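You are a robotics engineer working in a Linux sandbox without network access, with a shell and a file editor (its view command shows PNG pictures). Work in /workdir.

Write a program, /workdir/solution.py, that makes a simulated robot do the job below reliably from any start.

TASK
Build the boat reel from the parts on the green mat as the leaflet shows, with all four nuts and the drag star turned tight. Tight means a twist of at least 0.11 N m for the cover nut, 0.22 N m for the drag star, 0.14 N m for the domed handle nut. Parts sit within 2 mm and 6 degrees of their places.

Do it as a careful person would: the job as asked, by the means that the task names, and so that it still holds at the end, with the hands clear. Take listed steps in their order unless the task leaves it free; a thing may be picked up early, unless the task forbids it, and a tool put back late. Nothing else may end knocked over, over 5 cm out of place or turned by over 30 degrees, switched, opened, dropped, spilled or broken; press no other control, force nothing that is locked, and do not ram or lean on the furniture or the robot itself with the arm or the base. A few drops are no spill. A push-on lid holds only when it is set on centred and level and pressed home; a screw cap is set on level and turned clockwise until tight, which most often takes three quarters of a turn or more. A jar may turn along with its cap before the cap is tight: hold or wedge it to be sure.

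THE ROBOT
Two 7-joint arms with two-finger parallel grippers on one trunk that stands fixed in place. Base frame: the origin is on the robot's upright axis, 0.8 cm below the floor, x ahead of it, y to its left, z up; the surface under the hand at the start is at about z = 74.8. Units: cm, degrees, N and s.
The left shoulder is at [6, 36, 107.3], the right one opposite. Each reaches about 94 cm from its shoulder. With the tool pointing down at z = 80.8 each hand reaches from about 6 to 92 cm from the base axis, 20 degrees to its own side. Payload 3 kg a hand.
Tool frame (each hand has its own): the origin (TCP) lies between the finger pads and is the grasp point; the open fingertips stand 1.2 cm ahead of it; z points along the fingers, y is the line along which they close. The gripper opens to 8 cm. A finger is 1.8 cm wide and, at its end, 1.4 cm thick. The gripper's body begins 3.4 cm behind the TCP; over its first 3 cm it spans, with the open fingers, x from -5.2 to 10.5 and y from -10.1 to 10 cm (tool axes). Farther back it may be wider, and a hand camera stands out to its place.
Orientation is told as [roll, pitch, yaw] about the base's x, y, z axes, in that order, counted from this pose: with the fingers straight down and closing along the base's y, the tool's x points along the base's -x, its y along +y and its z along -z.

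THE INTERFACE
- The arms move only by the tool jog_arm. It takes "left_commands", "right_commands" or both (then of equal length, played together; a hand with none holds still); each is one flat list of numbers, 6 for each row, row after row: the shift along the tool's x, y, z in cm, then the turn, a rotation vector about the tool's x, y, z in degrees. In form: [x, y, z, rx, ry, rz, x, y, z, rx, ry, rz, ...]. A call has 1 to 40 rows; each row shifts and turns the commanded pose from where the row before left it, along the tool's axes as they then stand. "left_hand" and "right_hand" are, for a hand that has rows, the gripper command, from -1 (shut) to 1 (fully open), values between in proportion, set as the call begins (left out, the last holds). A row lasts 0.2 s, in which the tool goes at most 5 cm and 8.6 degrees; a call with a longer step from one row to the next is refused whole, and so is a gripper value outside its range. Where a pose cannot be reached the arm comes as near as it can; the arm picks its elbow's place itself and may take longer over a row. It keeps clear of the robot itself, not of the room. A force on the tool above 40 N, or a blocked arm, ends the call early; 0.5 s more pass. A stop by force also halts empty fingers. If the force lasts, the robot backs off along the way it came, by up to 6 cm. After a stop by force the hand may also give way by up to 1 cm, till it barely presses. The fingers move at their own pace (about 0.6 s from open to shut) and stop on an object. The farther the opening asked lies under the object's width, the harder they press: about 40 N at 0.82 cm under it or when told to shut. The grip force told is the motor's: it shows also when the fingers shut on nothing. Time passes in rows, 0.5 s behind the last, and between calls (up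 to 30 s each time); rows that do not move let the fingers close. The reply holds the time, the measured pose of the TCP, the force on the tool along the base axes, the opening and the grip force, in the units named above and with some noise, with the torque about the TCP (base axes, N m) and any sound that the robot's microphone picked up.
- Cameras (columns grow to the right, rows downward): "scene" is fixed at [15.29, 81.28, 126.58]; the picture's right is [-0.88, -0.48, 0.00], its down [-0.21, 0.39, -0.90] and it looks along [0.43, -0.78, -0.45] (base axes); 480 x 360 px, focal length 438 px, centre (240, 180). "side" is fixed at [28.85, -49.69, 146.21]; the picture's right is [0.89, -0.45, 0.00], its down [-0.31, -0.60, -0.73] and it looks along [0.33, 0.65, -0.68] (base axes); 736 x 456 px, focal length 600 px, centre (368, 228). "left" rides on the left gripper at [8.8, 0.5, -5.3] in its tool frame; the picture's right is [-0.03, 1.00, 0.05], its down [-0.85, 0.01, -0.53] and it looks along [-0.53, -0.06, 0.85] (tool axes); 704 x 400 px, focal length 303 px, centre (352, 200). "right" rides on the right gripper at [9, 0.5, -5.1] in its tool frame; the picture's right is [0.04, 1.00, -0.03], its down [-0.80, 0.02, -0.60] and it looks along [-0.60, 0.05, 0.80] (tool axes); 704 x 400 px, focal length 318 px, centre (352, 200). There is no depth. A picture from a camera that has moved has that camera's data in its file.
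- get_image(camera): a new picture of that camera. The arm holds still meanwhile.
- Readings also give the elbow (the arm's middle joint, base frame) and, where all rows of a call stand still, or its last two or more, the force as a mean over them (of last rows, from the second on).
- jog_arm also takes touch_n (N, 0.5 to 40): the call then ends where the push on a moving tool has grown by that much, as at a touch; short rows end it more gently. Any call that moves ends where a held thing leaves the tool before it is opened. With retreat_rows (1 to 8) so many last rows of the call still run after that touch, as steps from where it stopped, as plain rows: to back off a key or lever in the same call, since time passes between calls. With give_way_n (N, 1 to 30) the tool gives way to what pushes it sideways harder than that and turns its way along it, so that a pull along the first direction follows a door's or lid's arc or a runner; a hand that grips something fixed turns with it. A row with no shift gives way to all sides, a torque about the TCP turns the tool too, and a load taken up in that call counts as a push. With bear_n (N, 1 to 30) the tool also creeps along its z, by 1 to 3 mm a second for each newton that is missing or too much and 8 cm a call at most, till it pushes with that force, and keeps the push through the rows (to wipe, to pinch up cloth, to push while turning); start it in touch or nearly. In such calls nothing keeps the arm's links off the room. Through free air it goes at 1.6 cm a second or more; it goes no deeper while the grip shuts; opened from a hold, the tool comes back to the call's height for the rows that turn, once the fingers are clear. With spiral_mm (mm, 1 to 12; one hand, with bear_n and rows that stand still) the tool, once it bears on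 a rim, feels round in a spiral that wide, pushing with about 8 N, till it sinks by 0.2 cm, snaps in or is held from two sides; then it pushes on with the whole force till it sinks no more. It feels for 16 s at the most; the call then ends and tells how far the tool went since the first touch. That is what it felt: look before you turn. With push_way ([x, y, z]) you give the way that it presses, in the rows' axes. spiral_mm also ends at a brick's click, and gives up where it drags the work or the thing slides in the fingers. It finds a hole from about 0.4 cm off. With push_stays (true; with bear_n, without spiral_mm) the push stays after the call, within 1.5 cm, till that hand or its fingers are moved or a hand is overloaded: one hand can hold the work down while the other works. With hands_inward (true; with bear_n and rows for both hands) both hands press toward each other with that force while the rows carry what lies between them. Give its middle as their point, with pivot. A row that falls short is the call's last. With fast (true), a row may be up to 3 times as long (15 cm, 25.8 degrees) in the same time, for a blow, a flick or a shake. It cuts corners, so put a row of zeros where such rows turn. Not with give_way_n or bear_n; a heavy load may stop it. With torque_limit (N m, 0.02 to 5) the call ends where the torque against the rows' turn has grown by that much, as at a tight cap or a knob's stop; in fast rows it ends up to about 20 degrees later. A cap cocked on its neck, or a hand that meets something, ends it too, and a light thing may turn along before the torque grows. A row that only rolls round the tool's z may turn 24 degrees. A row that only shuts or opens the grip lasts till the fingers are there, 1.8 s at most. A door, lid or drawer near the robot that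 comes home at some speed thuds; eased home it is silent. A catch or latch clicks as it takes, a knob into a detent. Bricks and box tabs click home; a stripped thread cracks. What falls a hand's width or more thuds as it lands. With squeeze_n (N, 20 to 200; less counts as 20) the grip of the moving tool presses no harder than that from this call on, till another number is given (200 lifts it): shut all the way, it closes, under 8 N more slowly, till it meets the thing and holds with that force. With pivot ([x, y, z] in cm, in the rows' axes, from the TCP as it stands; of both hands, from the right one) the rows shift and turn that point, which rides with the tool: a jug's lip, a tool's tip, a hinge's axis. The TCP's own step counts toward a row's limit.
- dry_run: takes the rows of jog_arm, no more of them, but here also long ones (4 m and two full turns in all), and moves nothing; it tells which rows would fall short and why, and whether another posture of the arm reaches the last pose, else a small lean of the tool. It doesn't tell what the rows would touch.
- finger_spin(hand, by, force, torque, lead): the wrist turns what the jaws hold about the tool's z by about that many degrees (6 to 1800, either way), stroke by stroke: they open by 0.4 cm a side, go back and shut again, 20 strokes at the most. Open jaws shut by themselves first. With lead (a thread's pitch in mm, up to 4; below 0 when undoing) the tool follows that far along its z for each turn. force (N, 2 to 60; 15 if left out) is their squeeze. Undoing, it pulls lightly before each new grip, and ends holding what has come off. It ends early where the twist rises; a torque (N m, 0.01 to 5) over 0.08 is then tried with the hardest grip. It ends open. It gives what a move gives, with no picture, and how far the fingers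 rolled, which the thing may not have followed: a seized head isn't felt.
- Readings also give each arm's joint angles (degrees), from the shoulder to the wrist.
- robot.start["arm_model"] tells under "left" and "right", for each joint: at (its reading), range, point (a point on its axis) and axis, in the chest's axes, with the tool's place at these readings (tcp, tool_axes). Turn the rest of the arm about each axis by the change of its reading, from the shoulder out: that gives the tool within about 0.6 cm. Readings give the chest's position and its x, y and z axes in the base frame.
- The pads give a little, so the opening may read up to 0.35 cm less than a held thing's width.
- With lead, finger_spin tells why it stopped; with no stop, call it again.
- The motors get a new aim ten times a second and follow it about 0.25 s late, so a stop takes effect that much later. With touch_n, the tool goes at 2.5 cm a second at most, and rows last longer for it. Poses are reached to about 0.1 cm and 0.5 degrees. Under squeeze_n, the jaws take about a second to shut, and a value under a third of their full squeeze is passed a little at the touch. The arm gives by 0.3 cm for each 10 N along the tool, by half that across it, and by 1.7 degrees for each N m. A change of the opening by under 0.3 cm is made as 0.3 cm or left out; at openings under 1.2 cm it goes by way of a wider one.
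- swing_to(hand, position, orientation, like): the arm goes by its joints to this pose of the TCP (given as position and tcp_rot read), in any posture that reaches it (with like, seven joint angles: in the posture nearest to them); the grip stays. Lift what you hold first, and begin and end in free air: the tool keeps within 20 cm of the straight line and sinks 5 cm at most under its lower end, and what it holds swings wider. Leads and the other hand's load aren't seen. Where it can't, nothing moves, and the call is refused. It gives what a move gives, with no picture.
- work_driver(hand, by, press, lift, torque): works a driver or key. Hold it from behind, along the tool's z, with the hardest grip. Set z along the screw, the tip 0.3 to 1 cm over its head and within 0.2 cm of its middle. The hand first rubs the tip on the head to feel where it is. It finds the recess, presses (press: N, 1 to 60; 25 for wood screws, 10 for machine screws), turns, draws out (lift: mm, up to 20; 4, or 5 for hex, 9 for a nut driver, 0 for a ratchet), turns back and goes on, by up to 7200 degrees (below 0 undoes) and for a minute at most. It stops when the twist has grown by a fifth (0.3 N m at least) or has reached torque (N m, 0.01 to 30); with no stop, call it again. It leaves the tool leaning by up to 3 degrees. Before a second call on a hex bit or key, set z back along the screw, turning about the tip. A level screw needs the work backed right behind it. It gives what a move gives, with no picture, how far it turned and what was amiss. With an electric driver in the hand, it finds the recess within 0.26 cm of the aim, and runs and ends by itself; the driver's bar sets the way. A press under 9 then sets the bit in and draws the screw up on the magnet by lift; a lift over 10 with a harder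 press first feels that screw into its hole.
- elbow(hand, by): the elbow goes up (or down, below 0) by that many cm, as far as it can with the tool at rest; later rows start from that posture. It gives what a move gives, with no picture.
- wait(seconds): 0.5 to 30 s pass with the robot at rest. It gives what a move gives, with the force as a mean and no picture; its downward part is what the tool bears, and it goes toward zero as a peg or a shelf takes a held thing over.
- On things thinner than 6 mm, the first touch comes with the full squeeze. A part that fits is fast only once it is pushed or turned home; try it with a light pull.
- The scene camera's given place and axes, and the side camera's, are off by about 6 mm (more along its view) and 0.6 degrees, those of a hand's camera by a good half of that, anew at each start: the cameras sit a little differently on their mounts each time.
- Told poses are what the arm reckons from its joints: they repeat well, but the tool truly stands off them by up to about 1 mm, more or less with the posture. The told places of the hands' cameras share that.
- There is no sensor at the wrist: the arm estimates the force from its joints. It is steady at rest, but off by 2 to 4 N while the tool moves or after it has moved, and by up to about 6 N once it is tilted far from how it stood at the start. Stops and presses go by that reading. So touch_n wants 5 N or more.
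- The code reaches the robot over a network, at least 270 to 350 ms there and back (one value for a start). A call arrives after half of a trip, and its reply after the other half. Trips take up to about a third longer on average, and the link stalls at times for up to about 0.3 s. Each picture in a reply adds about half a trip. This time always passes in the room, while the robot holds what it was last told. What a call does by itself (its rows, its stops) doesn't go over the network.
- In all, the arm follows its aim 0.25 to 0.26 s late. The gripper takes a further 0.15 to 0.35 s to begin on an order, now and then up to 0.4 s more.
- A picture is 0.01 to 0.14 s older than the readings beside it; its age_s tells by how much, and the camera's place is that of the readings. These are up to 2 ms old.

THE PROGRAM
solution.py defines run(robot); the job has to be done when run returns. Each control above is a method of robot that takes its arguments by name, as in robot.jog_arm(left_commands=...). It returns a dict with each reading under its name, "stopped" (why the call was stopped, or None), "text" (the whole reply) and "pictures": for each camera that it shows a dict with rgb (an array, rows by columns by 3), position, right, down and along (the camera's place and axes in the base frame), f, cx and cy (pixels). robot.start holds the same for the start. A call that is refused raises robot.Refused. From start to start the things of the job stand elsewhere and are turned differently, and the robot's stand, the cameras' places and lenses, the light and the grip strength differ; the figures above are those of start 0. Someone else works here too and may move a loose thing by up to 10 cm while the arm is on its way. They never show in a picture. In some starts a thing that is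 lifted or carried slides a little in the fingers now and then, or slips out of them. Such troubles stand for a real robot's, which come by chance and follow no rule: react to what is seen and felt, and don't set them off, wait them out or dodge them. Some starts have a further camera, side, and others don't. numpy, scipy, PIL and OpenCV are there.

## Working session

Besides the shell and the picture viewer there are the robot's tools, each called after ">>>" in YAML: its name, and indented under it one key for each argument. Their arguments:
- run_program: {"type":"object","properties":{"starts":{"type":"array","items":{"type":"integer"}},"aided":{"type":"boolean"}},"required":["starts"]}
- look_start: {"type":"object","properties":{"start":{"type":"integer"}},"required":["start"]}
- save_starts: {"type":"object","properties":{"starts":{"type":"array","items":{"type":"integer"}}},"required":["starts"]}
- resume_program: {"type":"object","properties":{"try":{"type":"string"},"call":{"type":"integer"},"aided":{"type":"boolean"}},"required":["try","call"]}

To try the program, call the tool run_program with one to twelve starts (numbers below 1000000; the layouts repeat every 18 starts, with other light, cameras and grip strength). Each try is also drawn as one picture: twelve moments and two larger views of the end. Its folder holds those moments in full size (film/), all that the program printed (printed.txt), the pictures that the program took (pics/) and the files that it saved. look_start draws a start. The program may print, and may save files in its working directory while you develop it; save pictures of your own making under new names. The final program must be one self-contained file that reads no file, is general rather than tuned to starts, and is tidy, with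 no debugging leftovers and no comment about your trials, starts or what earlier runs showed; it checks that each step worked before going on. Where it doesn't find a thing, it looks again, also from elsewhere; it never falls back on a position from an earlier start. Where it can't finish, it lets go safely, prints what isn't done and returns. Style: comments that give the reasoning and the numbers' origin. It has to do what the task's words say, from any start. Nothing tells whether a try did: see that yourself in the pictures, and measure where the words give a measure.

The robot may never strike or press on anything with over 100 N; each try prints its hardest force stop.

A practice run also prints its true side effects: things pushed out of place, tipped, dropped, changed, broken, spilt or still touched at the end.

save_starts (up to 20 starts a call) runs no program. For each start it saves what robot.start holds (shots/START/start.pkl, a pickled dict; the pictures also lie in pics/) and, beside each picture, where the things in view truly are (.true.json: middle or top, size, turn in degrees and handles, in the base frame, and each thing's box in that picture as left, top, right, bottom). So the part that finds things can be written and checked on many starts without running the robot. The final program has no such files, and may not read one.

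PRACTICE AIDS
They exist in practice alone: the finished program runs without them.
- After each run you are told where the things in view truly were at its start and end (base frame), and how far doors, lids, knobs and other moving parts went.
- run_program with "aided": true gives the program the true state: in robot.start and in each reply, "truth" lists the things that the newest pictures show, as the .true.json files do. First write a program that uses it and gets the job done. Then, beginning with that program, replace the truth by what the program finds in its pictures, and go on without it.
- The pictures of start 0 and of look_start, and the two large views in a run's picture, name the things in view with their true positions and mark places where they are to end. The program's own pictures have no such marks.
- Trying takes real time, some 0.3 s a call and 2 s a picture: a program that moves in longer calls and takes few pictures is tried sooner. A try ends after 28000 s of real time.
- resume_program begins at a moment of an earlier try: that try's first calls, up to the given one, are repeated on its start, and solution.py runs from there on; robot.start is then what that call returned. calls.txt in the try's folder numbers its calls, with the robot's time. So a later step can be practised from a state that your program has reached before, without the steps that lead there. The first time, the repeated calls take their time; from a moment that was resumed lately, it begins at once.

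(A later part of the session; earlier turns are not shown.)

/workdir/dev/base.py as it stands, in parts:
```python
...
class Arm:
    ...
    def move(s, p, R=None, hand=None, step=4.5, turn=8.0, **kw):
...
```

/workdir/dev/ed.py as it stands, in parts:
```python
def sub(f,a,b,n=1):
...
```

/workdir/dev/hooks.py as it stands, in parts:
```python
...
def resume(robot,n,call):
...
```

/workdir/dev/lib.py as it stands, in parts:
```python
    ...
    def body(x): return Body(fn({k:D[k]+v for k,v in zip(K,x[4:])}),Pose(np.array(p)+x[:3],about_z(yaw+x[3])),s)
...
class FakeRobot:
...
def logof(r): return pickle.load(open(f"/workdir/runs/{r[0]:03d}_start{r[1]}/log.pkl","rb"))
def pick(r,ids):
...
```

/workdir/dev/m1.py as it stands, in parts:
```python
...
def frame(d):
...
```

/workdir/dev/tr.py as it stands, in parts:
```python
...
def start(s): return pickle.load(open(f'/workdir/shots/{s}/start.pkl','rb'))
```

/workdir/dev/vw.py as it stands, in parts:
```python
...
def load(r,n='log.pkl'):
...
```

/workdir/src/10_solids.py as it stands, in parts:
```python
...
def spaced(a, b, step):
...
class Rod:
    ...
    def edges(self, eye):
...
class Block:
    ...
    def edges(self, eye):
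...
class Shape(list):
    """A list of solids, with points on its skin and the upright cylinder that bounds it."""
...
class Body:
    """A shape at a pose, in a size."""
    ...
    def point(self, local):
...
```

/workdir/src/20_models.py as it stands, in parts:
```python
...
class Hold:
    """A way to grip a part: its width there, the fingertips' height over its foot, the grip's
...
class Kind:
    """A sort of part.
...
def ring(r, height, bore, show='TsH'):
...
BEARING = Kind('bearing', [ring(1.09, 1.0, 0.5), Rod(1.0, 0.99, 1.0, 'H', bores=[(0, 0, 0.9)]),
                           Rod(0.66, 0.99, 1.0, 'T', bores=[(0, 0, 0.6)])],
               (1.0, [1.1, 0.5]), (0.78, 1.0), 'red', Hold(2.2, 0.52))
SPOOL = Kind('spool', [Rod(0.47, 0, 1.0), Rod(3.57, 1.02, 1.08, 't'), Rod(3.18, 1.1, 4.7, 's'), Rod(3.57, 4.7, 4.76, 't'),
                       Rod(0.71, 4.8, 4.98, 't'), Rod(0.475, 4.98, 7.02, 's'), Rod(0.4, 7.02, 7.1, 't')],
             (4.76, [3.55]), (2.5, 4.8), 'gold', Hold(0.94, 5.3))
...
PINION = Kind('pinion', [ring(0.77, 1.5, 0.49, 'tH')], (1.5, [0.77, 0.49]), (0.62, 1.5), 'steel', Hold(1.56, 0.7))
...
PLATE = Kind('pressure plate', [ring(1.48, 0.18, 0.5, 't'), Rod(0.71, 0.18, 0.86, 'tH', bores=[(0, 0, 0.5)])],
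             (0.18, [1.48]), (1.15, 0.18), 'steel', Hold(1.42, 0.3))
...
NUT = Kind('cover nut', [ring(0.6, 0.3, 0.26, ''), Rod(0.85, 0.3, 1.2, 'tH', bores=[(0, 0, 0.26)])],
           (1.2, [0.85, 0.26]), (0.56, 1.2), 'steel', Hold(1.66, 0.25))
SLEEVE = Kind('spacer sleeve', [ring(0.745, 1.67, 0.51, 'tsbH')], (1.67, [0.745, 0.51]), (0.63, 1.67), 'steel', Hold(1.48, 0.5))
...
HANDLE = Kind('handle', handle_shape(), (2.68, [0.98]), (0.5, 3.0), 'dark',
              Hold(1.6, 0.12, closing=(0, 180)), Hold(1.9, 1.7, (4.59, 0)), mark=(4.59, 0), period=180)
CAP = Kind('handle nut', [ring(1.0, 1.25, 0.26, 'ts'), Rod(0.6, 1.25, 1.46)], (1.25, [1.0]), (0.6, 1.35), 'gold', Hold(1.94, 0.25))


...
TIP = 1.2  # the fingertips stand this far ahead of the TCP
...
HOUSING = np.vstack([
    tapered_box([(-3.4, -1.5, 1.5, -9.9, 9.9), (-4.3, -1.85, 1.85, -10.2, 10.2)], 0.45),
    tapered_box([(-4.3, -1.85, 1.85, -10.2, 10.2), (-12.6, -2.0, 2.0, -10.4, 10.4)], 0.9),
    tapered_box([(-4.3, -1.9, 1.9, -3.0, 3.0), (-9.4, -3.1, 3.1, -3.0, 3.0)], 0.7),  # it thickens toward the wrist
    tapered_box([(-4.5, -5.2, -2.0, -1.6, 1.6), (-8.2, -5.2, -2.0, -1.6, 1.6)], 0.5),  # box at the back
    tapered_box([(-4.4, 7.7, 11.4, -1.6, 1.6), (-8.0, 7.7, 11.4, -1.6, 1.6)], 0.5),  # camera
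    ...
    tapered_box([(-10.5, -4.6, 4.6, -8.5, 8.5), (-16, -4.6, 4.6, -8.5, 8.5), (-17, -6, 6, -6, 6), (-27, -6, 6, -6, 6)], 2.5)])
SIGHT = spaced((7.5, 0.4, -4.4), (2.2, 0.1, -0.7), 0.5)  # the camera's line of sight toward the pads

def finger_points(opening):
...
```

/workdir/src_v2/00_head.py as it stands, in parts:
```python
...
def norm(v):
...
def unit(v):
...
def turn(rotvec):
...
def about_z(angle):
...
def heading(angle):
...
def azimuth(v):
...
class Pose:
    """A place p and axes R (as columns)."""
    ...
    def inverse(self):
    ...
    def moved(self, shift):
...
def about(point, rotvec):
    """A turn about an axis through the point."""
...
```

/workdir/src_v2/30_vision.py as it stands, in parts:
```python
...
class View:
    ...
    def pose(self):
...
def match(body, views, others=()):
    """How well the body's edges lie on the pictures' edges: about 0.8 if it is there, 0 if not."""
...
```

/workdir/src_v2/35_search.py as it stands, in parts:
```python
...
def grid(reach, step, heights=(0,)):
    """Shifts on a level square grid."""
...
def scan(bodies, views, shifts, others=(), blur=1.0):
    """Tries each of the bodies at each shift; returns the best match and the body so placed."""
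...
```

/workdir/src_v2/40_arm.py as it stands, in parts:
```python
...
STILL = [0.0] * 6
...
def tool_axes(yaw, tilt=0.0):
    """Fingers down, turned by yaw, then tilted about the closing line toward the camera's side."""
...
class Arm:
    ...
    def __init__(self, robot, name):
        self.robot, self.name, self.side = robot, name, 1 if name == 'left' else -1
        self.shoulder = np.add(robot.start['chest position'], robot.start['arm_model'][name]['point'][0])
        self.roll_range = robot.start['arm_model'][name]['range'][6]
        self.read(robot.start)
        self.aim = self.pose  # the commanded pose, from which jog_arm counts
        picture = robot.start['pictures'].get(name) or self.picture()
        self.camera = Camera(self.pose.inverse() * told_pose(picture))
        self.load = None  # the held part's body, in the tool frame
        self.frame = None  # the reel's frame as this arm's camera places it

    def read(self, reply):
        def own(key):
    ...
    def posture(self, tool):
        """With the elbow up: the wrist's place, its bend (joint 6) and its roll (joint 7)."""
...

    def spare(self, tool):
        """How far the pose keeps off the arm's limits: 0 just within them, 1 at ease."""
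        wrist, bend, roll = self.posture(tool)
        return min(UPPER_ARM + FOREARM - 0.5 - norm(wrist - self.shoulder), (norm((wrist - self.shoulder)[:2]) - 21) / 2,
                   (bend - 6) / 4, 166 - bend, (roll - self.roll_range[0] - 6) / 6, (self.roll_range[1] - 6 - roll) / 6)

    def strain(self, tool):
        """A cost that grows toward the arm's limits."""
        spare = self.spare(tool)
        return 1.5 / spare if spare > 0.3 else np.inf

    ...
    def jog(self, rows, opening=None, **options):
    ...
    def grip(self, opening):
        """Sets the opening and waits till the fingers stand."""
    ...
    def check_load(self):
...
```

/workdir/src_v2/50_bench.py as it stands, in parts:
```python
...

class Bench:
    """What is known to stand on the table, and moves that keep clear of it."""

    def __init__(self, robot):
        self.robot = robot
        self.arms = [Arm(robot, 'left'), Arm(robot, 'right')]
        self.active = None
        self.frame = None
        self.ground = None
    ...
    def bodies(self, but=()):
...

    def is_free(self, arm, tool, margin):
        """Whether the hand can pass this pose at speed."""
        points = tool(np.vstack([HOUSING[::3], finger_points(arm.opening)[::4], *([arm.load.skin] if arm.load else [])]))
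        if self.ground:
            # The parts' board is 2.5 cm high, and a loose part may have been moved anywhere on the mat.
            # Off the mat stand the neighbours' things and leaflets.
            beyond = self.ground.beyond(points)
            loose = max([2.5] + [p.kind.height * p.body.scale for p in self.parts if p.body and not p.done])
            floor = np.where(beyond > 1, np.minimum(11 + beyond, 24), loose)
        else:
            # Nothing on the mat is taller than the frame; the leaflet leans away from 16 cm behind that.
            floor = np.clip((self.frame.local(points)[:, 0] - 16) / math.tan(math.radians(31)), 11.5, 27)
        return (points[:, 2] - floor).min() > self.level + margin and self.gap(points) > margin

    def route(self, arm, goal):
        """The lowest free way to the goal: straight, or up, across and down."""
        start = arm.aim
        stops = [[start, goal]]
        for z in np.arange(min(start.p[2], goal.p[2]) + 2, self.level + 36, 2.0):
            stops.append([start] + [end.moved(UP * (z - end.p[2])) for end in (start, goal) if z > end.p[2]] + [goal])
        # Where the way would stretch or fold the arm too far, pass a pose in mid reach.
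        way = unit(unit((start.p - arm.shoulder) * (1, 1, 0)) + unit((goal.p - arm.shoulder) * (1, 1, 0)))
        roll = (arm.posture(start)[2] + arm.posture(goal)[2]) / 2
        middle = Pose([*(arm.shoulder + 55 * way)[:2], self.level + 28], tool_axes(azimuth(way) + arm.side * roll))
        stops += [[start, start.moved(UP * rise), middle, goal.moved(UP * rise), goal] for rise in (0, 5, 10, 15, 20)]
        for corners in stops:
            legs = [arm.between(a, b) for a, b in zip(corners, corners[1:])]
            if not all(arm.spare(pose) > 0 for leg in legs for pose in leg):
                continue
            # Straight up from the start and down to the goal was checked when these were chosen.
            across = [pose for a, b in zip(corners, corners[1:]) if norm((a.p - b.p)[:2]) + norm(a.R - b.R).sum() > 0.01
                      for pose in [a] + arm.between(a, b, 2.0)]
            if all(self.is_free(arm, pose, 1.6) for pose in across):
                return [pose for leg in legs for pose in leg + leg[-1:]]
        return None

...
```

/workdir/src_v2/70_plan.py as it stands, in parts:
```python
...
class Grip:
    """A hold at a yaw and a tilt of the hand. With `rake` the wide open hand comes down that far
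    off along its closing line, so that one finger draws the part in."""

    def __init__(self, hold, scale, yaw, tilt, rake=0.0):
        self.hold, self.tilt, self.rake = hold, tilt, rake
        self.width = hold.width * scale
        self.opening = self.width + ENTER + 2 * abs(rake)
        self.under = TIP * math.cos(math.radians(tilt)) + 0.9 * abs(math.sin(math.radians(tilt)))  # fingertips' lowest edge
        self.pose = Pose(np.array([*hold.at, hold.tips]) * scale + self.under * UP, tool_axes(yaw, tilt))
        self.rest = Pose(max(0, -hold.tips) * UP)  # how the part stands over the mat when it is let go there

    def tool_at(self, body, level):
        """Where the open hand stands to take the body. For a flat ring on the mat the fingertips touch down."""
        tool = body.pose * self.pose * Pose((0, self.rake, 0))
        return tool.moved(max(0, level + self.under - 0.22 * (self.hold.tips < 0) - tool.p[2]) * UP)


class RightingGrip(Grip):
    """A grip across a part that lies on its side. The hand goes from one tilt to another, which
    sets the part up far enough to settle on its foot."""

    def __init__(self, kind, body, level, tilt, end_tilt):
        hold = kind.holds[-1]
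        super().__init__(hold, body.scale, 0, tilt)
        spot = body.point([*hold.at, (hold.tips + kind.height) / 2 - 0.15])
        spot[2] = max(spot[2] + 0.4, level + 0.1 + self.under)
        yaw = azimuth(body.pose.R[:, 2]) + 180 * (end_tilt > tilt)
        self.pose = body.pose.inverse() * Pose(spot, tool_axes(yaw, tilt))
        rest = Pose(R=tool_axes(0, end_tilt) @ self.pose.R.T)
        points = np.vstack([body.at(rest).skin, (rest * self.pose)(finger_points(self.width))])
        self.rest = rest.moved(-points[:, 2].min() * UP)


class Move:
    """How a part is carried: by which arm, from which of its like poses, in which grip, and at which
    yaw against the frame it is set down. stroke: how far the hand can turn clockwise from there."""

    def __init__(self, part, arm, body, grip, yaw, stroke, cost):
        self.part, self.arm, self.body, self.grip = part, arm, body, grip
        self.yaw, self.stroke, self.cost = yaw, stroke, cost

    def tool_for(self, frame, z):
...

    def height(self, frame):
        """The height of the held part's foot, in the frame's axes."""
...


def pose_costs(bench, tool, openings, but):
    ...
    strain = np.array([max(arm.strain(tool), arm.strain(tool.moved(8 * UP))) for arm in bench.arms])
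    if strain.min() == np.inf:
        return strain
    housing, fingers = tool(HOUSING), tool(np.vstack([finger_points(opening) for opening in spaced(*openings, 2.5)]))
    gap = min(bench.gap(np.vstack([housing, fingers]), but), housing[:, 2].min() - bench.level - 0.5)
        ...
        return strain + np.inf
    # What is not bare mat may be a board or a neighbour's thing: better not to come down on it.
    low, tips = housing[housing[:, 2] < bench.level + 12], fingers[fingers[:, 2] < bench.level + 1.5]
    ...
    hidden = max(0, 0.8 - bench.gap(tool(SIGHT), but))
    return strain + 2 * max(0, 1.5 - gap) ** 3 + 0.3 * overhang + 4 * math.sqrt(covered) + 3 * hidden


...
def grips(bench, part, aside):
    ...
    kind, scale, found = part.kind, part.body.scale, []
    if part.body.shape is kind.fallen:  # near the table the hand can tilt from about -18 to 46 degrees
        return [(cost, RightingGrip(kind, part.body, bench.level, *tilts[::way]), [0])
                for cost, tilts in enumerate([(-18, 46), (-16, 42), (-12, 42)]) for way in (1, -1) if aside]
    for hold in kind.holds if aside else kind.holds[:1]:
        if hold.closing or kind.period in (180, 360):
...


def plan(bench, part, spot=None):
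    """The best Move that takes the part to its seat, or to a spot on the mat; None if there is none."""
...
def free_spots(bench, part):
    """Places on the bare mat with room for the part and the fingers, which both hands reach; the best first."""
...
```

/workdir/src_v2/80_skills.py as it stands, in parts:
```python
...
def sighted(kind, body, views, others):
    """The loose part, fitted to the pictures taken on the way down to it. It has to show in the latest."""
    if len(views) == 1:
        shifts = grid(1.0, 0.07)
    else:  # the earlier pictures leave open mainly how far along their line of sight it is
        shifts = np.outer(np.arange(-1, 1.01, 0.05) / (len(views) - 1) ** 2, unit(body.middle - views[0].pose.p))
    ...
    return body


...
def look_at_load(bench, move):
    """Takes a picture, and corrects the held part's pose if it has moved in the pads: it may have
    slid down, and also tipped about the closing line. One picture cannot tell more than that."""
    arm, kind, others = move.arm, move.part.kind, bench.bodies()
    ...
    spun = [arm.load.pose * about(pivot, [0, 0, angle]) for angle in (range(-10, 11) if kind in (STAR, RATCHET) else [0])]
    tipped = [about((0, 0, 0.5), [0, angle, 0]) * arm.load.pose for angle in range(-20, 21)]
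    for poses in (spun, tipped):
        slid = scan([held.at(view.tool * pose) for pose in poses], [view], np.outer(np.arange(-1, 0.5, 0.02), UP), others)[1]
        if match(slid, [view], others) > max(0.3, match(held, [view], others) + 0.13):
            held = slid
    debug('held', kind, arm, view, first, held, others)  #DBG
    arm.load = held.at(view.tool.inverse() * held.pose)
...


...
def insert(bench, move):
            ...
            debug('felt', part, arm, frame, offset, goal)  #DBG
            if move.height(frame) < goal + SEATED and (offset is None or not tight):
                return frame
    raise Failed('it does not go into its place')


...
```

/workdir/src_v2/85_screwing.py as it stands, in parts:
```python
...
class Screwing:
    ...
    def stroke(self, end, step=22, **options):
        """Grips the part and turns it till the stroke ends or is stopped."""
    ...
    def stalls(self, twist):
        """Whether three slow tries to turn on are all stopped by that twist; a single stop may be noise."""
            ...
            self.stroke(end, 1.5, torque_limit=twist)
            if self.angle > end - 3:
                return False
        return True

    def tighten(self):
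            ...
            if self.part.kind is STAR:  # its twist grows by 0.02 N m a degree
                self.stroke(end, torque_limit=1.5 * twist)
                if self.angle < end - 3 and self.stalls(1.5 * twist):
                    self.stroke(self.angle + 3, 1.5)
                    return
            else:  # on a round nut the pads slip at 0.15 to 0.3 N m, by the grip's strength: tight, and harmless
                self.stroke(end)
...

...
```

View /workdir/v/a.png

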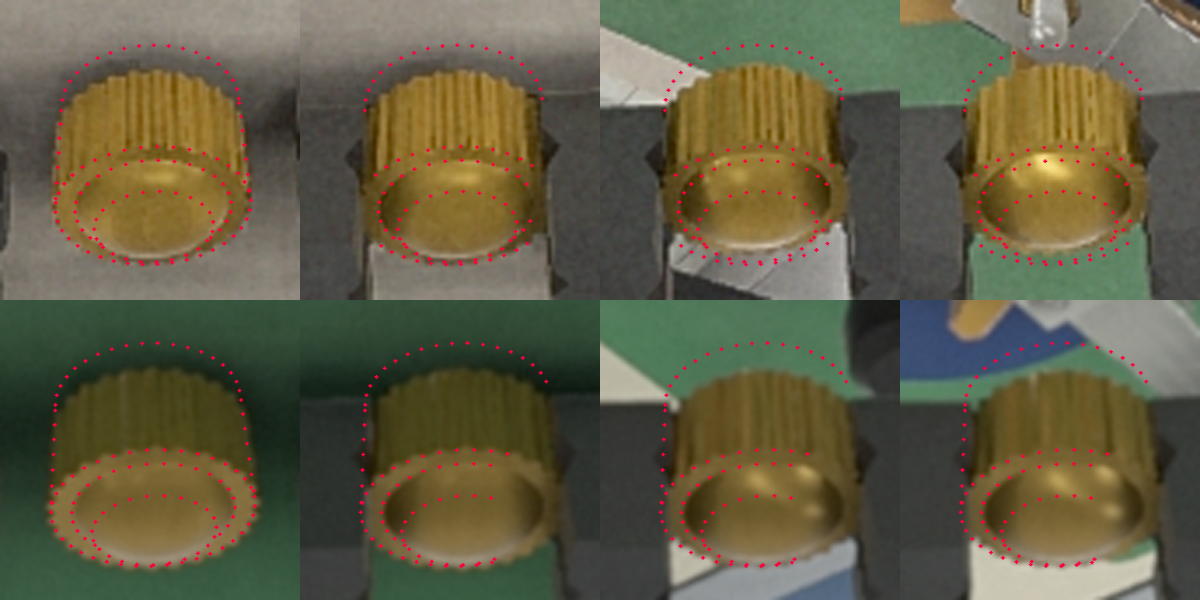

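```bash
cd /workdir/dev; cat > x.py <<'E'
from show import *
np.set_printoptions(suppress=True,precision=2,linewidth=220)
D=[]
for s in (37,38,39,42,45,46,47,50):
    L=logof((26,s))
    for i,p in enumerate(L):
        for w,n,P,Rr,sc in p.get('fit',[]):
            if n=='handle nut' and w=='gripped': g=Pose(p['p'],p['R']).inverse()*Pose(P,Rr); j=i; S_=sc
    V,S=pick((26,s),[j-2,j-1,j,j+1,j+2]); D+=[(v,(V[2] if v.id<j else v).tool*g,S_) for v in V]
for r in (.96,.98,1.0):
  for z0 in (.25,.29,.33):
    sh=Shape([Rod(r,z0,1.25,'tbs'),Rod(.6,1.25,1.46)])
    m=np.array([scan([Body(sh,p,s)],[v],grid(.12,.03,(-.1,0,.1)))[0] for v,p,s in D]).reshape(-1,5); print(r,z0,m.mean(0),m.min(0))
E
python3 x.py
```

```text
0.96 0.25 [0.77 0.73 0.65 0.61 0.63] [0.72 0.64 0.51 0.49 0.52]
0.96 0.29 [0.77 0.74 0.65 0.62 0.63] [0.72 0.65 0.5  0.5  0.51]
0.96 0.33 [0.77 0.73 0.64 0.61 0.62] [0.71 0.64 0.47 0.49 0.46]
0.98 0.25 [0.78 0.75 0.67 0.59 0.63] [0.73 0.65 0.49 0.43 0.47]
0.98 0.29 [0.79 0.76 0.68 0.61 0.64] [0.73 0.66 0.5  0.44 0.47]
0.98 0.33 [0.79 0.76 0.67 0.62 0.64] [0.71 0.66 0.49 0.43 0.44]
1.0 0.25 [0.78 0.76 0.67 0.58 0.61] [0.7  0.66 0.5  0.43 0.43]
1.0 0.29 [0.79 0.77 0.69 0.61 0.63] [0.7  0.67 0.51 0.45 0.44]
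1.0 0.33 [0.79 0.77 0.68 0.62 0.64] [0.69 0.66 0.5  0.46 0.42]
```

```bash
cd /workdir/dev; cat > x.py <<'E'
from ed import sub
sub('20_models.py','''CAP = Kind('handle nut', [ring(1.0, 1.25, 0.26, 'ts'), Rod(0.6, 1.25, 1.46)], (1.25, [1.0]), (0.6, 1.35), 'gold', Hold(1.94, 0.25))
''','''CAP = Kind('handle nut', [ring(0.68, 0.3, 0.26, ''), Rod(0.98, 0.3, 1.25, 'tbs'), Rod(0.6, 1.25, 1.46)],
           (1.25, [1.0]), (0.6, 1.35), 'gold', Hold(1.94, 0.25))
# The tilts at which a part that has fallen over can come to rest. The other rings are alike at both ends.
FALLEN = {BEARING: [90], SPOOL: [90], PINION: [90], PLATE: [180], NUT: [50, 90, 180], SLEEVE: [90], HANDLE: [90],
          CAP: [50, 90, 180]}
''')
sub('20_models.py','''SIGHT = spaced''','''# The underside of the wrist, round the axis of joint 6, and of the forearm's last 12 cm: (ahead, aside, up).
WRIST = np.array([(5.3 * math.sin(a) - back, y, -5.3 * math.cos(a) + back / 4)
                  for a in np.arange(-1.5, 1.51, 0.3) for y in spaced(-10, 10, 1.5) for back in (0, 6, 12)])
SIGHT = spaced''')
# arm
sub('40_arm.py','''    def spare(self, tool):''','''    def wrist_points(self, tool):
        wrist = self.posture(tool)[0]
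        return Pose(wrist, about_z(azimuth(wrist - self.shoulder)))(WRIST)

    def spare(self, tool):''')
sub('40_arm.py','''                self.aim = self.pose
                return False
        return True
''','''                self.aim = self.pose
                if 'left the tool' in reply['text']:
                    self.jog([STILL] * 3)  # once the fingers stand, their opening tells
                    self.check_load()
                return False
        return True
''')
# bench
sub('50_bench.py','''        return (points[:, 2] - floor).min() > self.level + margin and self.gap(points) > margin
''','''        return ((points[:, 2] - floor).min() > self.level + margin
                and self.gap(np.vstack([points, arm.wrist_points(tool)])) > margin)
''')
sub('50_bench.py','''        start = arm.aim
        stops = [[start, goal]]
''','''        start, stops = arm.aim, []
        # A part that slips comes to less harm the lower it is carried, so it is raised only near its goal.
        for rise, share in itertools.product(np.arange(0, goal.p[2] - start.p[2] - 2) if arm.load else (), (1, 0.6, 0.4, 0.2)):
            low = Pose(start.p + share * (goal.p - start.p) * (1, 1, 0) + rise * UP, goal.R)
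            if self.is_free(arm, low, 1.6):
                stops.append([start, start.moved(rise * UP), low, low.moved((goal.p - low.p) * UP), goal])
        stops.append([start, goal])
''')
sub('50_bench.py','''            if not all(arm.spare(pose) > 0 for leg in legs for pose in leg):''','''            if not all(arm.spare(pose) > min(0, arm.spare(start) - 0.1) for leg in legs for pose in leg):''')
# plan
sub('70_plan.py','''    if strain.min() == np.inf:
        return strain
''','''    for i in np.flatnonzero(strain < np.inf):
        wrist = bench.arms[i].wrist_points(tool)
        room = min(bench.gap(wrist), wrist[:, 2].min() - bench.level - 2.5)  # the parts' board is 2.5 cm high
        strain[i] += max(0, FAR - room) ** 2 if room > 1 else np.inf
    if strain.min() == np.inf:
        return strain
''')
# skills
sub('80_skills.py','''    if len(views) == 1:
        shifts = grid(1.0, 0.07)
''','''    if len(views) > 1 and len(body.edges(views[-1], others)) < 0.5 * len(body.edges(views[-1])):
        views.pop()  # something stands between it and the camera
        return body
    if len(views) == 1:
        shifts = grid(1.0, 0.07)
''')
sub('80_skills.py','''    """Takes a picture, and corrects the held part's pose if it has moved in the pads: it may have
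    slid down, and also tipped about the closing line. One picture cannot tell more than that."""''','''    """Takes a picture, and corrects the held part's pose if it has slid in the pads. One picture
    tells little about depth, so the slide is taken to be vertical."""''')
sub('80_skills.py','''    tipped = [about((0, 0, 0.5), [0, angle, 0]) * arm.load.pose for angle in range(-20, 21)]
    for poses in (spun, tipped):
        slid = scan([held.at(view.tool * pose) for pose in poses], [view], np.outer(np.arange(-1, 0.5, 0.02), UP), others)[1]
        if match(slid, [view], others) > max(0.3, match(held, [view], others) + 0.13):
            held = slid
''','''    slid = scan([held.at(view.tool * pose) for pose in spun], [view], np.outer(np.arange(-0.8, 0.5, 0.02), UP), others)[1]
    if match(slid, [view], others) > max(0.3, match(held, [view], others) + 0.13):
        held = slid
''')
sub('80_skills.py','''            if move.height(frame) < goal + SEATED and (offset is None or not tight):
''','''            # A thread starts so little below the screw's tip that, after a spiral, only a turn will tell.
            if move.height(frame) < goal + SEATED * (2 if part.thread and offset is None else 1) and (offset is None or not tight):
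''')
sub('85_screwing.py','''            if self.angle > end - 3:
                return False
        return True
''','''            if self.arm.opening < self.move.grip.width - 0.8:  # the star stood fast, and a pad went off its arm
                break
            if self.angle > end - 3:
                return False
        return True
''')
sub('85_screwing.py','''                self.stroke(end, torque_limit=1.5 * twist)
                if self.angle < end - 3 and self.stalls(1.5 * twist):
                    self.stroke(self.angle + 3, 1.5)
                    return
''','''                self.stroke(end, torque_limit=1.2 * twist)
                if self.angle < end - 3 and self.stalls(1.1 * twist):
                    self.stroke(self.angle + (9 if self.arm.opening > self.move.grip.width - 0.8 else 2), 1.5)
                    return
''')
E
python3 x.py; cat > ck.py <<'E'
from show import *
exec(open('/workdir/dev/hooks.py').read())
def say(*a): print(*a)
def debug(w,*a):
    if w=='found': print('found',a[0].name,'%.2f'%a[1],a[2].middle,'t%d'%a[2].pose.tilt)
def ck(r,call): return resume(FakeRobot(r[1]%18),r,call)
E
cat > x.py <<'E'
from ck import *
B,i=ck((26,44),451); part=B.parts[i]; print(part.body.pose.p,B.frame.pose.p,B.frame.pose.yaw,B.frame.scale,[a.shoulder for a in B.arms],[b.pose.p for b in B.leaflets])
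for tilt in (24,30,38,46,50):
  for rake in (0,1.3,-1.3,2.5,-2.5):
    g=Grip(NUT.holds[0],B.frame.scale,0,tilt,rake); best=[]
    for a in B.arms:
        o=[]
        for like in range(0,360,10):
            t=g.tool_at(part.body.at(Pose(part.body.pose.p,about_z(like))),B.level); w=a.wrist_points(t)
            gap=B.gap(np.vstack([t(HOUSING),t(finger_points(g.opening))]),[part])
            if gap>.12: o.append((round(a.spare(t),2),like,round(gap,1),round(B.frame.gap(w),1),round(w[:,2].min()-B.level,1)))
        best.append([float(x) for x in max(o)])
    print(tilt,rake,best)
E
python3 x.py
```

```text
Traceback (most recent call last):
  File "/workdir/dev/x.py", line 2, in <module>
    B,i=ck((26,44),451); part=B.parts[i]; print(part.body.pose.p,B.frame.pose.p,B.frame.pose.yaw,B.frame.scale,[a.shoulder for a in B.arms],[b.pose.p for b in B.leaflets])
    ^^^
ValueError: not enough values to unpack (expected 2, got 1)
```

```bash
cd /workdir/dev; sed -i 's/^B,i=ck((26,44),451)/B,=ck((26,44),451); i=11/' x.py; python3 x.py
```

```text
Traceback (most recent call last):
  File "/workdir/dev/x.py", line 2, in <module>
    B,=ck((26,44),451); i=11; part=B.parts[i]; print(part.body.pose.p,B.frame.pose.p,B.frame.pose.yaw,B.frame.scale,[a.shoulder for a in B.arms],[b.pose.p for b in B.leaflets])
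                                                     ^^^^^^^^^^^^^^
AttributeError: 'NoneType' object has no attribute 'pose'
```

```bash
cd /workdir/dev; grep "CHECKPOINT 10" ../runs/026_start44/dbg.txt; c=$(grep "CHECKPOINT 10" ../runs/026_start44/dbg.txt | cut -d' ' -f3); sed -i "s/,451)/,$c)/" x.py; python3 x.py
```

```text
CHECKPOINT 10 380 1716s cpu 201s 287MB
[85.39  2.45 73.65] [70.73  4.56 73.49] 5.441035463541027 0.9843706018428366 [array([  6.01,  36.  , 107.28]), array([  6.01, -36.  , 107.28])] [array([90.56,  6.33, 73.63])]
24 0 [[-0.27, 150.0, 0.2, 0.9, 12.0], [-5.14, 150.0, 0.2, 2.5, 14.3]]
24 1.3 [[-11.33, 30.0, 0.3, 2.5, 18.0], [-16.74, 350.0, 0.4, 2.5, 18.5]]
24 -1.3 [[-0.18, 160.0, 0.4, 1.0, 11.9], [-5.15, 160.0, 0.4, 2.5, 13.7]]
24 2.5 [[-2.68, 190.0, 0.1, 1.7, 13.0], [-1.75, 190.0, 0.1, 1.1, 12.1]]
24 -2.5 [[0.16, 170.0, 0.3, 1.0, 12.1], [-4.95, 170.0, 0.3, 2.1, 13.2]]Traceback (most recent call last):
  File "/workdir/dev/x.py", line 12, in <module>
    best.append([float(x) for x in max(o)])
                                   ~~~^^^
ValueError: max() iterable argument is empty
```

```bash
cd /workdir/dev; grep "CHECKPOINT 0" ../runs/026_start44/dbg.txt; c=$(grep "CHECKPOINT 0" ../runs/026_start44/dbg.txt | cut -d' ' -f3); cat > x.py <<E
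from ck import *
B,=ck((26,44),$c); part=[p for p in B.parts if p.body and p.body.pose.p[0]>84][0]; print(part.body.pose.p)
for tilt,short in itertools.product((18,21,24,27,30,38,46),(0,.6)):
    best=[]
    for a in B.arms:
      o=[(-9,)]
      for rake in (0,1.3,-1.3,2.5,-2.5):
        g=Grip(NUT.holds[0],B.frame.scale,0,tilt,rake); g.pose=g.pose.moved((short,0,0))
        for like in range(130,240,5):
            t=g.tool_at(part.body.at(Pose(part.body.pose.p,about_z(like))),B.level); w=a.wrist_points(t)
            if a.spare(t)<-1.5: continue
            gap=B.gap(np.vstack([t(HOUSING),t(finger_points(g.opening))]),[part])
            if gap>.12: o.append((round(a.spare(t),2),like,rake,round(gap,1),round(B.frame.gap(w),1)))
      best.append([float(x) for x in max(o)])
    print(tilt,short,best)
E
python3 x.py; sed -n '/\[5[6-9]\]/p;/\[6[1579]\]/p' ../runs/026_start44/dbg.txt | cut -c1-110
```

```text
CHECKPOINT 0 95 777s cpu 135s 287MB
[ 85.15 -19.99  75.46]
18 0 [[-9.0], [4.67, 170.0, 2.5, 1.3, 2.5]]
18 0.6 [[-9.0], [5.21, 170.0, 2.5, 0.8, 2.5]]
21 0 [[-9.0], [5.24, 165.0, 2.5, 1.2, 2.5]]
21 0.6 [[-9.0], [5.63, 160.0, 2.5, 1.1, 2.5]]
24 0 [[-9.0], [5.43, 155.0, 2.5, 1.2, 2.5]]
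24 0.6 [[-9.0], [5.62, 150.0, 2.5, 1.1, 2.5]]
27 0 [[-9.0], [5.51, 150.0, 2.5, 1.3, 2.5]]
27 0.6 [[-9.0], [5.78, 150.0, 2.5, 1.0, 2.5]]
30 0 [[-9.0], [5.57, 150.0, 2.5, 1.1, 2.5]]
30 0.6 [[-9.0], [5.77, 145.0, 2.5, 1.0, 2.5]]
38 0 [[-9.0], [5.73, 145.0, 2.5, 0.8, 2.5]]
38 0.6 [[-9.0], [6.04, 145.0, 2.5, 0.5, 2.5]]
46 0 [[-9.0], [5.97, 235.0, -2.5, 0.2, 2.5]]
46 0.6 [[-9.0], [6.3, 235.0, -2.5, 0.8, 2.5]]
  [56]  l  [86.27, 4.8, 84.28] [-0.1, 30.1, 159.9] F [0.2, -1.5, 2.3] T [0.06, 0.11, -0.15] w 7.99 0.0 
  [57]  l {'left_hand': 0.98} [86.25, 4.83, 84.36] [-0.1, 30.1, 159.9] F [-0.1, -1.0, 0.6] T [-0.05, -0.02, -0
  [59]  l {'touch_n': 6} [86.33, 4.81, 77.89] [-0.1, 30.1, 159.9] F [-0.9, -1.4, 1.5] T [0.12, -0.12, 0.02] w 
  [61]  l {'touch_n': 6} [86.51, 4.6, 76.47] [0.5, 30.5, 160.2] F [-0.4, -0.1, -0.6] T [-0.29, -0.17, 0.11] w 
  [65]  l {'left_hand': 0.98} [86.63, 4.64, 84.25] [0.0, 30.1, 149.9] F [-0.2, -1.0, 0.7] T [0.1, -0.12, -0.17
  [67]  l {'touch_n': 6} [86.7, 4.59, 77.88] [-0.1, 30.1, 149.9] F [0.8, -1.5, 2.0] T [0.08, 0.06, -0.08] w 7.
  [69]  l {'touch_n': 6} [86.87, 4.59, 75.65] [0.2, 30.1, 150.1] F [-0.8, -0.2, 1.9] T [-0.13, -0.01, -0.14] w
```

```bash
cd /workdir/dev; sed -i 's/if p.body and p.body.pose.p\[0\]>84/if p.kind is NUT and p.body.pose.p[0]>84/' x.py; python3 x.py
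```

```text
[85.39  2.45 73.65]
18 0 [[-0.95, 185.0, -2.5, 0.5, 2.5], [-9.0]]
18 0.6 [[-0.46, 175.0, -2.5, 0.2, 2.5], [-9.0]]
21 0 [[-0.32, 180.0, -2.5, 0.3, 2.0], [-9.0]]
21 0.6 [[0.0, 165.0, -2.5, 0.4, 1.7], [-9.0]]
24 0 [[0.16, 170.0, -2.5, 0.3, 1.0], [-9.0]]
24 0.6 [[0.44, 160.0, -2.5, 0.3, 0.7], [-9.0]]
27 0 [[0.58, 165.0, -2.5, 0.2, 0.1], [-1.3, 195.0, 2.5, 0.3, 0.5]]
27 0.6 [[0.76, 155.0, -2.5, 0.4, 0.3], [-0.86, 200.0, 2.5, 0.3, 0.7]]
30 0 [[0.89, 160.0, -2.5, 0.1, 0.3], [-0.82, 195.0, 2.5, 0.3, 0.1]]
30 0.6 [[0.84, 150.0, -2.5, 0.4, 0.3], [-0.48, 200.0, 1.3, 0.2, 0.3]]
38 0 [[-9.0], [-9.0]]
38 0.6 [[-9.0], [-9.0]]
46 0 [[-9.0], [-9.0]]
46 0.6 [[-9.0], [-9.0]]
```

```bash
cd /workdir/dev; cat > x.py <<E
from ck import *
B,=ck((26,44),95); part=[p for p in B.parts if p.kind is NUT and p.body.pose.p[0]>84][0]
P=lambda p,r: Pose(p,Rotation.from_euler('xyz',r,degrees=True).as_matrix()@DOWN)
print(B.arms[1].spare(P([70.24,-8.57,90.56],[-0.1,37.8,67.0])),B.arms[1].spare(P([57.89,8.57,89.81],[0.4,33.3,60.7])))
for p,r in (([86.87,4.59,75.65],[.2,30.1,150.1]),([86.95, 4.52, 75.93],[-0.4, 30.6, 149.9]),([86.51, 4.6, 76.47],[0.5, 30.5, 160.2])):
    t=P(p,r); print(B.arms[0].spare(t),B.frame.gap(B.arms[0].wrist_points(t)),B.arms[0].posture(t)[:2])
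print(B.frame.point([(*p,11.5) for p in POSTS]))
rng=np.random.default_rng(0)
def ev(a,x):
    like,tilt,roll,rake,short=x; op=3+2*abs(rake)
    R=tool_axes(like,tilt)@turn([roll,0,0]); t=Pose(part.body.pose.p+short*heading(like)+R[:,1]*rake,R)
    F=t(finger_points(op)); t=t.moved(UP*(B.level+.15-F[:,2].min())); F=t(finger_points(op)); h=len(F)//2
    high=max(F[:h,2].min(),F[h:,2].min())-B.level
    return np.array([a.spare(t)+.2,B.gap(np.vstack([t(HOUSING),F]),[part])+.2,B.frame.gap(a.wrist_points(t))-.3,3*(1.0-high),t(HOUSING)[:,2].min()-B.level-.3])
lo,hi=np.array([90,0,-20,-2.5,0]),np.array([270,46,20,2.5,.6])
for a in B.arms:
    r=optimize.differential_evolution(lambda x:-ev(a,x).min(),list(zip(lo,hi)),maxiter=40,popsize=14,seed=1,polish=False); print(r.x,ev(a,r.x))
E
time python3 x.py; grep -h "out of reach" ../runs/026_start4[26]/dbg.txt | sed 's/.*out of reach//'
```

```text
-0.46587950266440714 -0.43494234643942775
0.23916533101625248 0.1716412186771259 (array([70.31, 11.23, 89.35]), np.float64(26.450630259110085))
0.30535622238777194 0.2472028617905566 (array([70.23, 11.16, 89.44]), np.float64(25.554454484525433))
0.9303099209962795 0.09387783645800701 (array([69.66, 11.17, 89.84]), np.float64(22.690893712949862))
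[[74.92  4.96 84.81]
 [68.59  8.19 84.81]
 [69.32  0.59 84.81]]
[165.41  23.59  -4.45  -2.4    0.43] [0.63 0.61 0.61 0.61 3.48]
[198.1   36.36   1.96   1.18   0.42] [0.29 0.25 0.25 2.   1.95]
, approached as far as the arm can: row 1 (row 1: the arm can't take that pose from this posture; short by 0.0 cm and 3.0 degrees)
, approached as far as the arm can: row 20 (row 20: the arm is stretched; short by 0.1 cm and 7.0 degrees)
, approached as far as the arm can: row 22 (row 22: the arm is stretched; short by 0.1 cm and 4.0 degrees)
real	0m22.719s
user	0m22.860s
sys	0m0.048s
```

```bash
cd /workdir/dev; cat > x.py <<'E'
from ed import sub
import re
p='/workdir/src/20_models.py'; s=open(p).read(); a=s.index('# The underside of the wrist'); b=s.index('SIGHT = spaced'); open(p,'w').write(s[:a]+s[b:])
sub('40_arm.py','''    def wrist_points(self, tool):
        wrist = self.posture(tool)[0]
        return Pose(wrist, about_z(azimuth(wrist - self.shoulder)))(WRIST)

''','')
sub('50_bench.py','''        return ((points[:, 2] - floor).min() > self.level + margin
                and self.gap(np.vstack([points, arm.wrist_points(tool)])) > margin)
''','''        return ((points[:, 2] - floor).min() > self.level + margin
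                and self.gap(points) > margin and self.wrist_gap(arm, tool) > margin)
''')
sub('50_bench.py','''    def is_free(self''','''    def wrist_gap(self, arm, tool):
        """The room under the wrist, which comes low when the hand points away from the robot. It is
        taken for a slab, 10 cm thick and 22 cm wide, that reaches 12 cm back from joint 6."""
        wrist = arm.posture(tool)[0]
        if wrist[2] > self.level + 25:
            return FAR
        ahead = unit(wrist - arm.shoulder)
        aside = unit(np.cross(UP, ahead))
        points = np.vstack([body.skin for body in self.bodies() if body not in self.leaflets])
        points = (points - wrist) @ np.array([ahead, aside, np.cross(ahead, aside)]).T
        return min(norm(points - np.clip(points, (-12, -6, 0), (0, 6, 0))).min(), wrist[2] - self.level - BOARD) - 5

    def is_free(self''')
sub('50_bench.py','''class Bench:''','''BOARD = 2.5  # height of the board, with its pegs, on which the spool and the flat rings come


class Bench:''')
sub('50_bench.py','''            # The parts' board is 2.5 cm high, and a loose part may have been moved anywhere on the mat.
            # Off the mat stand the neighbours' things and leaflets.
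''','''            # A loose part may have been moved anywhere on the mat. Off it stand the neighbours' things.
''')
sub('50_bench.py','max([2.5] +','max([BOARD] +')
sub('70_plan.py','''    for i in np.flatnonzero(strain < np.inf):
        wrist = bench.arms[i].wrist_points(tool)
        room = min(bench.gap(wrist), wrist[:, 2].min() - bench.level - 2.5)  # the parts' board is 2.5 cm high
        strain[i] += max(0, FAR - room) ** 2 if room > 1 else np.inf
    if strain.min() == np.inf:
        return strain
''','')
sub('70_plan.py','''    # What is not bare mat may''','''    for i in np.flatnonzero((strain < np.inf) & (tool.tilt < 175)):
        room = bench.wrist_gap(bench.arms[i], tool)
        strain[i] += 2 * max(0, FAR - room) ** 2 if room > 0.6 else np.inf
    # What is not bare mat may''')
sub('70_plan.py','+ 3 * hidden','+ 6 * hidden')
sub('40_arm.py','return 1.5 / spare if spare > 0.3 else np.inf','return 1.5 / spare if spare > 0.1 else np.inf')
sub('70_plan.py','''    off along its closing line, so that one finger draws the part in."""
''','''    off along its closing line, so that one finger draws the part in, with the front of its pad."""
''')
sub('70_plan.py','''        self.pose = Pose(np.array([*hold.at, hold.tips]) * scale + self.under * UP, tool_axes(yaw, tilt))
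''','''        short = TIP * math.sin(math.radians(tilt)) * heading(yaw) * bool(rake)
        self.pose = Pose(np.array([*hold.at, hold.tips]) * scale + self.under * UP + short, tool_axes(yaw, tilt))
''')
p='/workdir/src/70_plan.py'; s=open(p).read(); a=s.index('class RightingGrip'); b=s.index('class Move')
open(p,'w').write(s[:a]+'''class RightingGrip(Grip):
    """A grip across a part that has fallen over toward `way`. The hand goes from one tilt to another, which
    turns the part far enough to settle on its foot, or from its head onto its side."""

    def __init__(self, kind, body, level, way, tilt, end_tilt):
        hold = kind.holds[-1]
        super().__init__(hold, body.scale, 0, tilt)
        spot = body.point([*hold.at, (hold.tips + kind.height) / 2 - 0.1])
        spot[2] = max(spot[2] + 0.4, level + 0.1 + self.under)
        yaw = way + 180 * (end_tilt > tilt)
        self.pose = body.pose.inverse() * Pose(spot, tool_axes(yaw, tilt))
        rest = Pose(R=tool_axes(0, end_tilt) @ self.pose.R.T)
        tool = rest * self.pose
        points = np.vstack([body.at(rest).skin, tool(finger_points(self.width)), tool(HOUSING) - 0.8 * UP])
        self.rest = rest.moved(-points[:, 2].min() * UP)


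'''+s[b:])
sub('70_plan.py','''    if part.body.shape is kind.fallen:  # near the table the hand can tilt from about -18 to 46 degrees
        return [(cost, RightingGrip(kind, part.body, bench.level, *tilts[::way]), [0])
                for cost, tilts in enumerate([(-18, 46), (-16, 42), (-12, 42)]) for way in (1, -1) if aside]
''','''    if part.body.shape is kind.fallen:  # with its tips on the table, the hand can tilt from about -22 to 46 degrees
        ways = range(0, 360, 20) if part.body.pose.tilt > 170 else [azimuth(part.body.pose.R[:, 2])]
        tilts = [(-20, 54), (-14, 56), (46, -28), (-6, 60), (38, -30), (2, 66), (30, -34)]
        return [(2 * cost, RightingGrip(kind, part.body, bench.level, way, *pair), [0])
                for cost, pair in enumerate(tilts) for way in ways if aside]
''')
E
python3 x.py; cat > x.py <<E
from ck import *
B,=ck((26,44),95); part=[p for p in B.parts if p.kind is NUT and p.body.pose.p[0]>84][0]
t=time.time(); m=plan(B,part,free_spots(B,part)[0]); print(time.time()-t,m and (m.cost,m.grip.tilt,m.grip.rake,m.body.pose.yaw))
E
python3 x.py
```

```text
5.864541053771973 (np.float64(43.70569904330399), 24, np.float64(-2.484049589061634), 159.98513369060257)
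```

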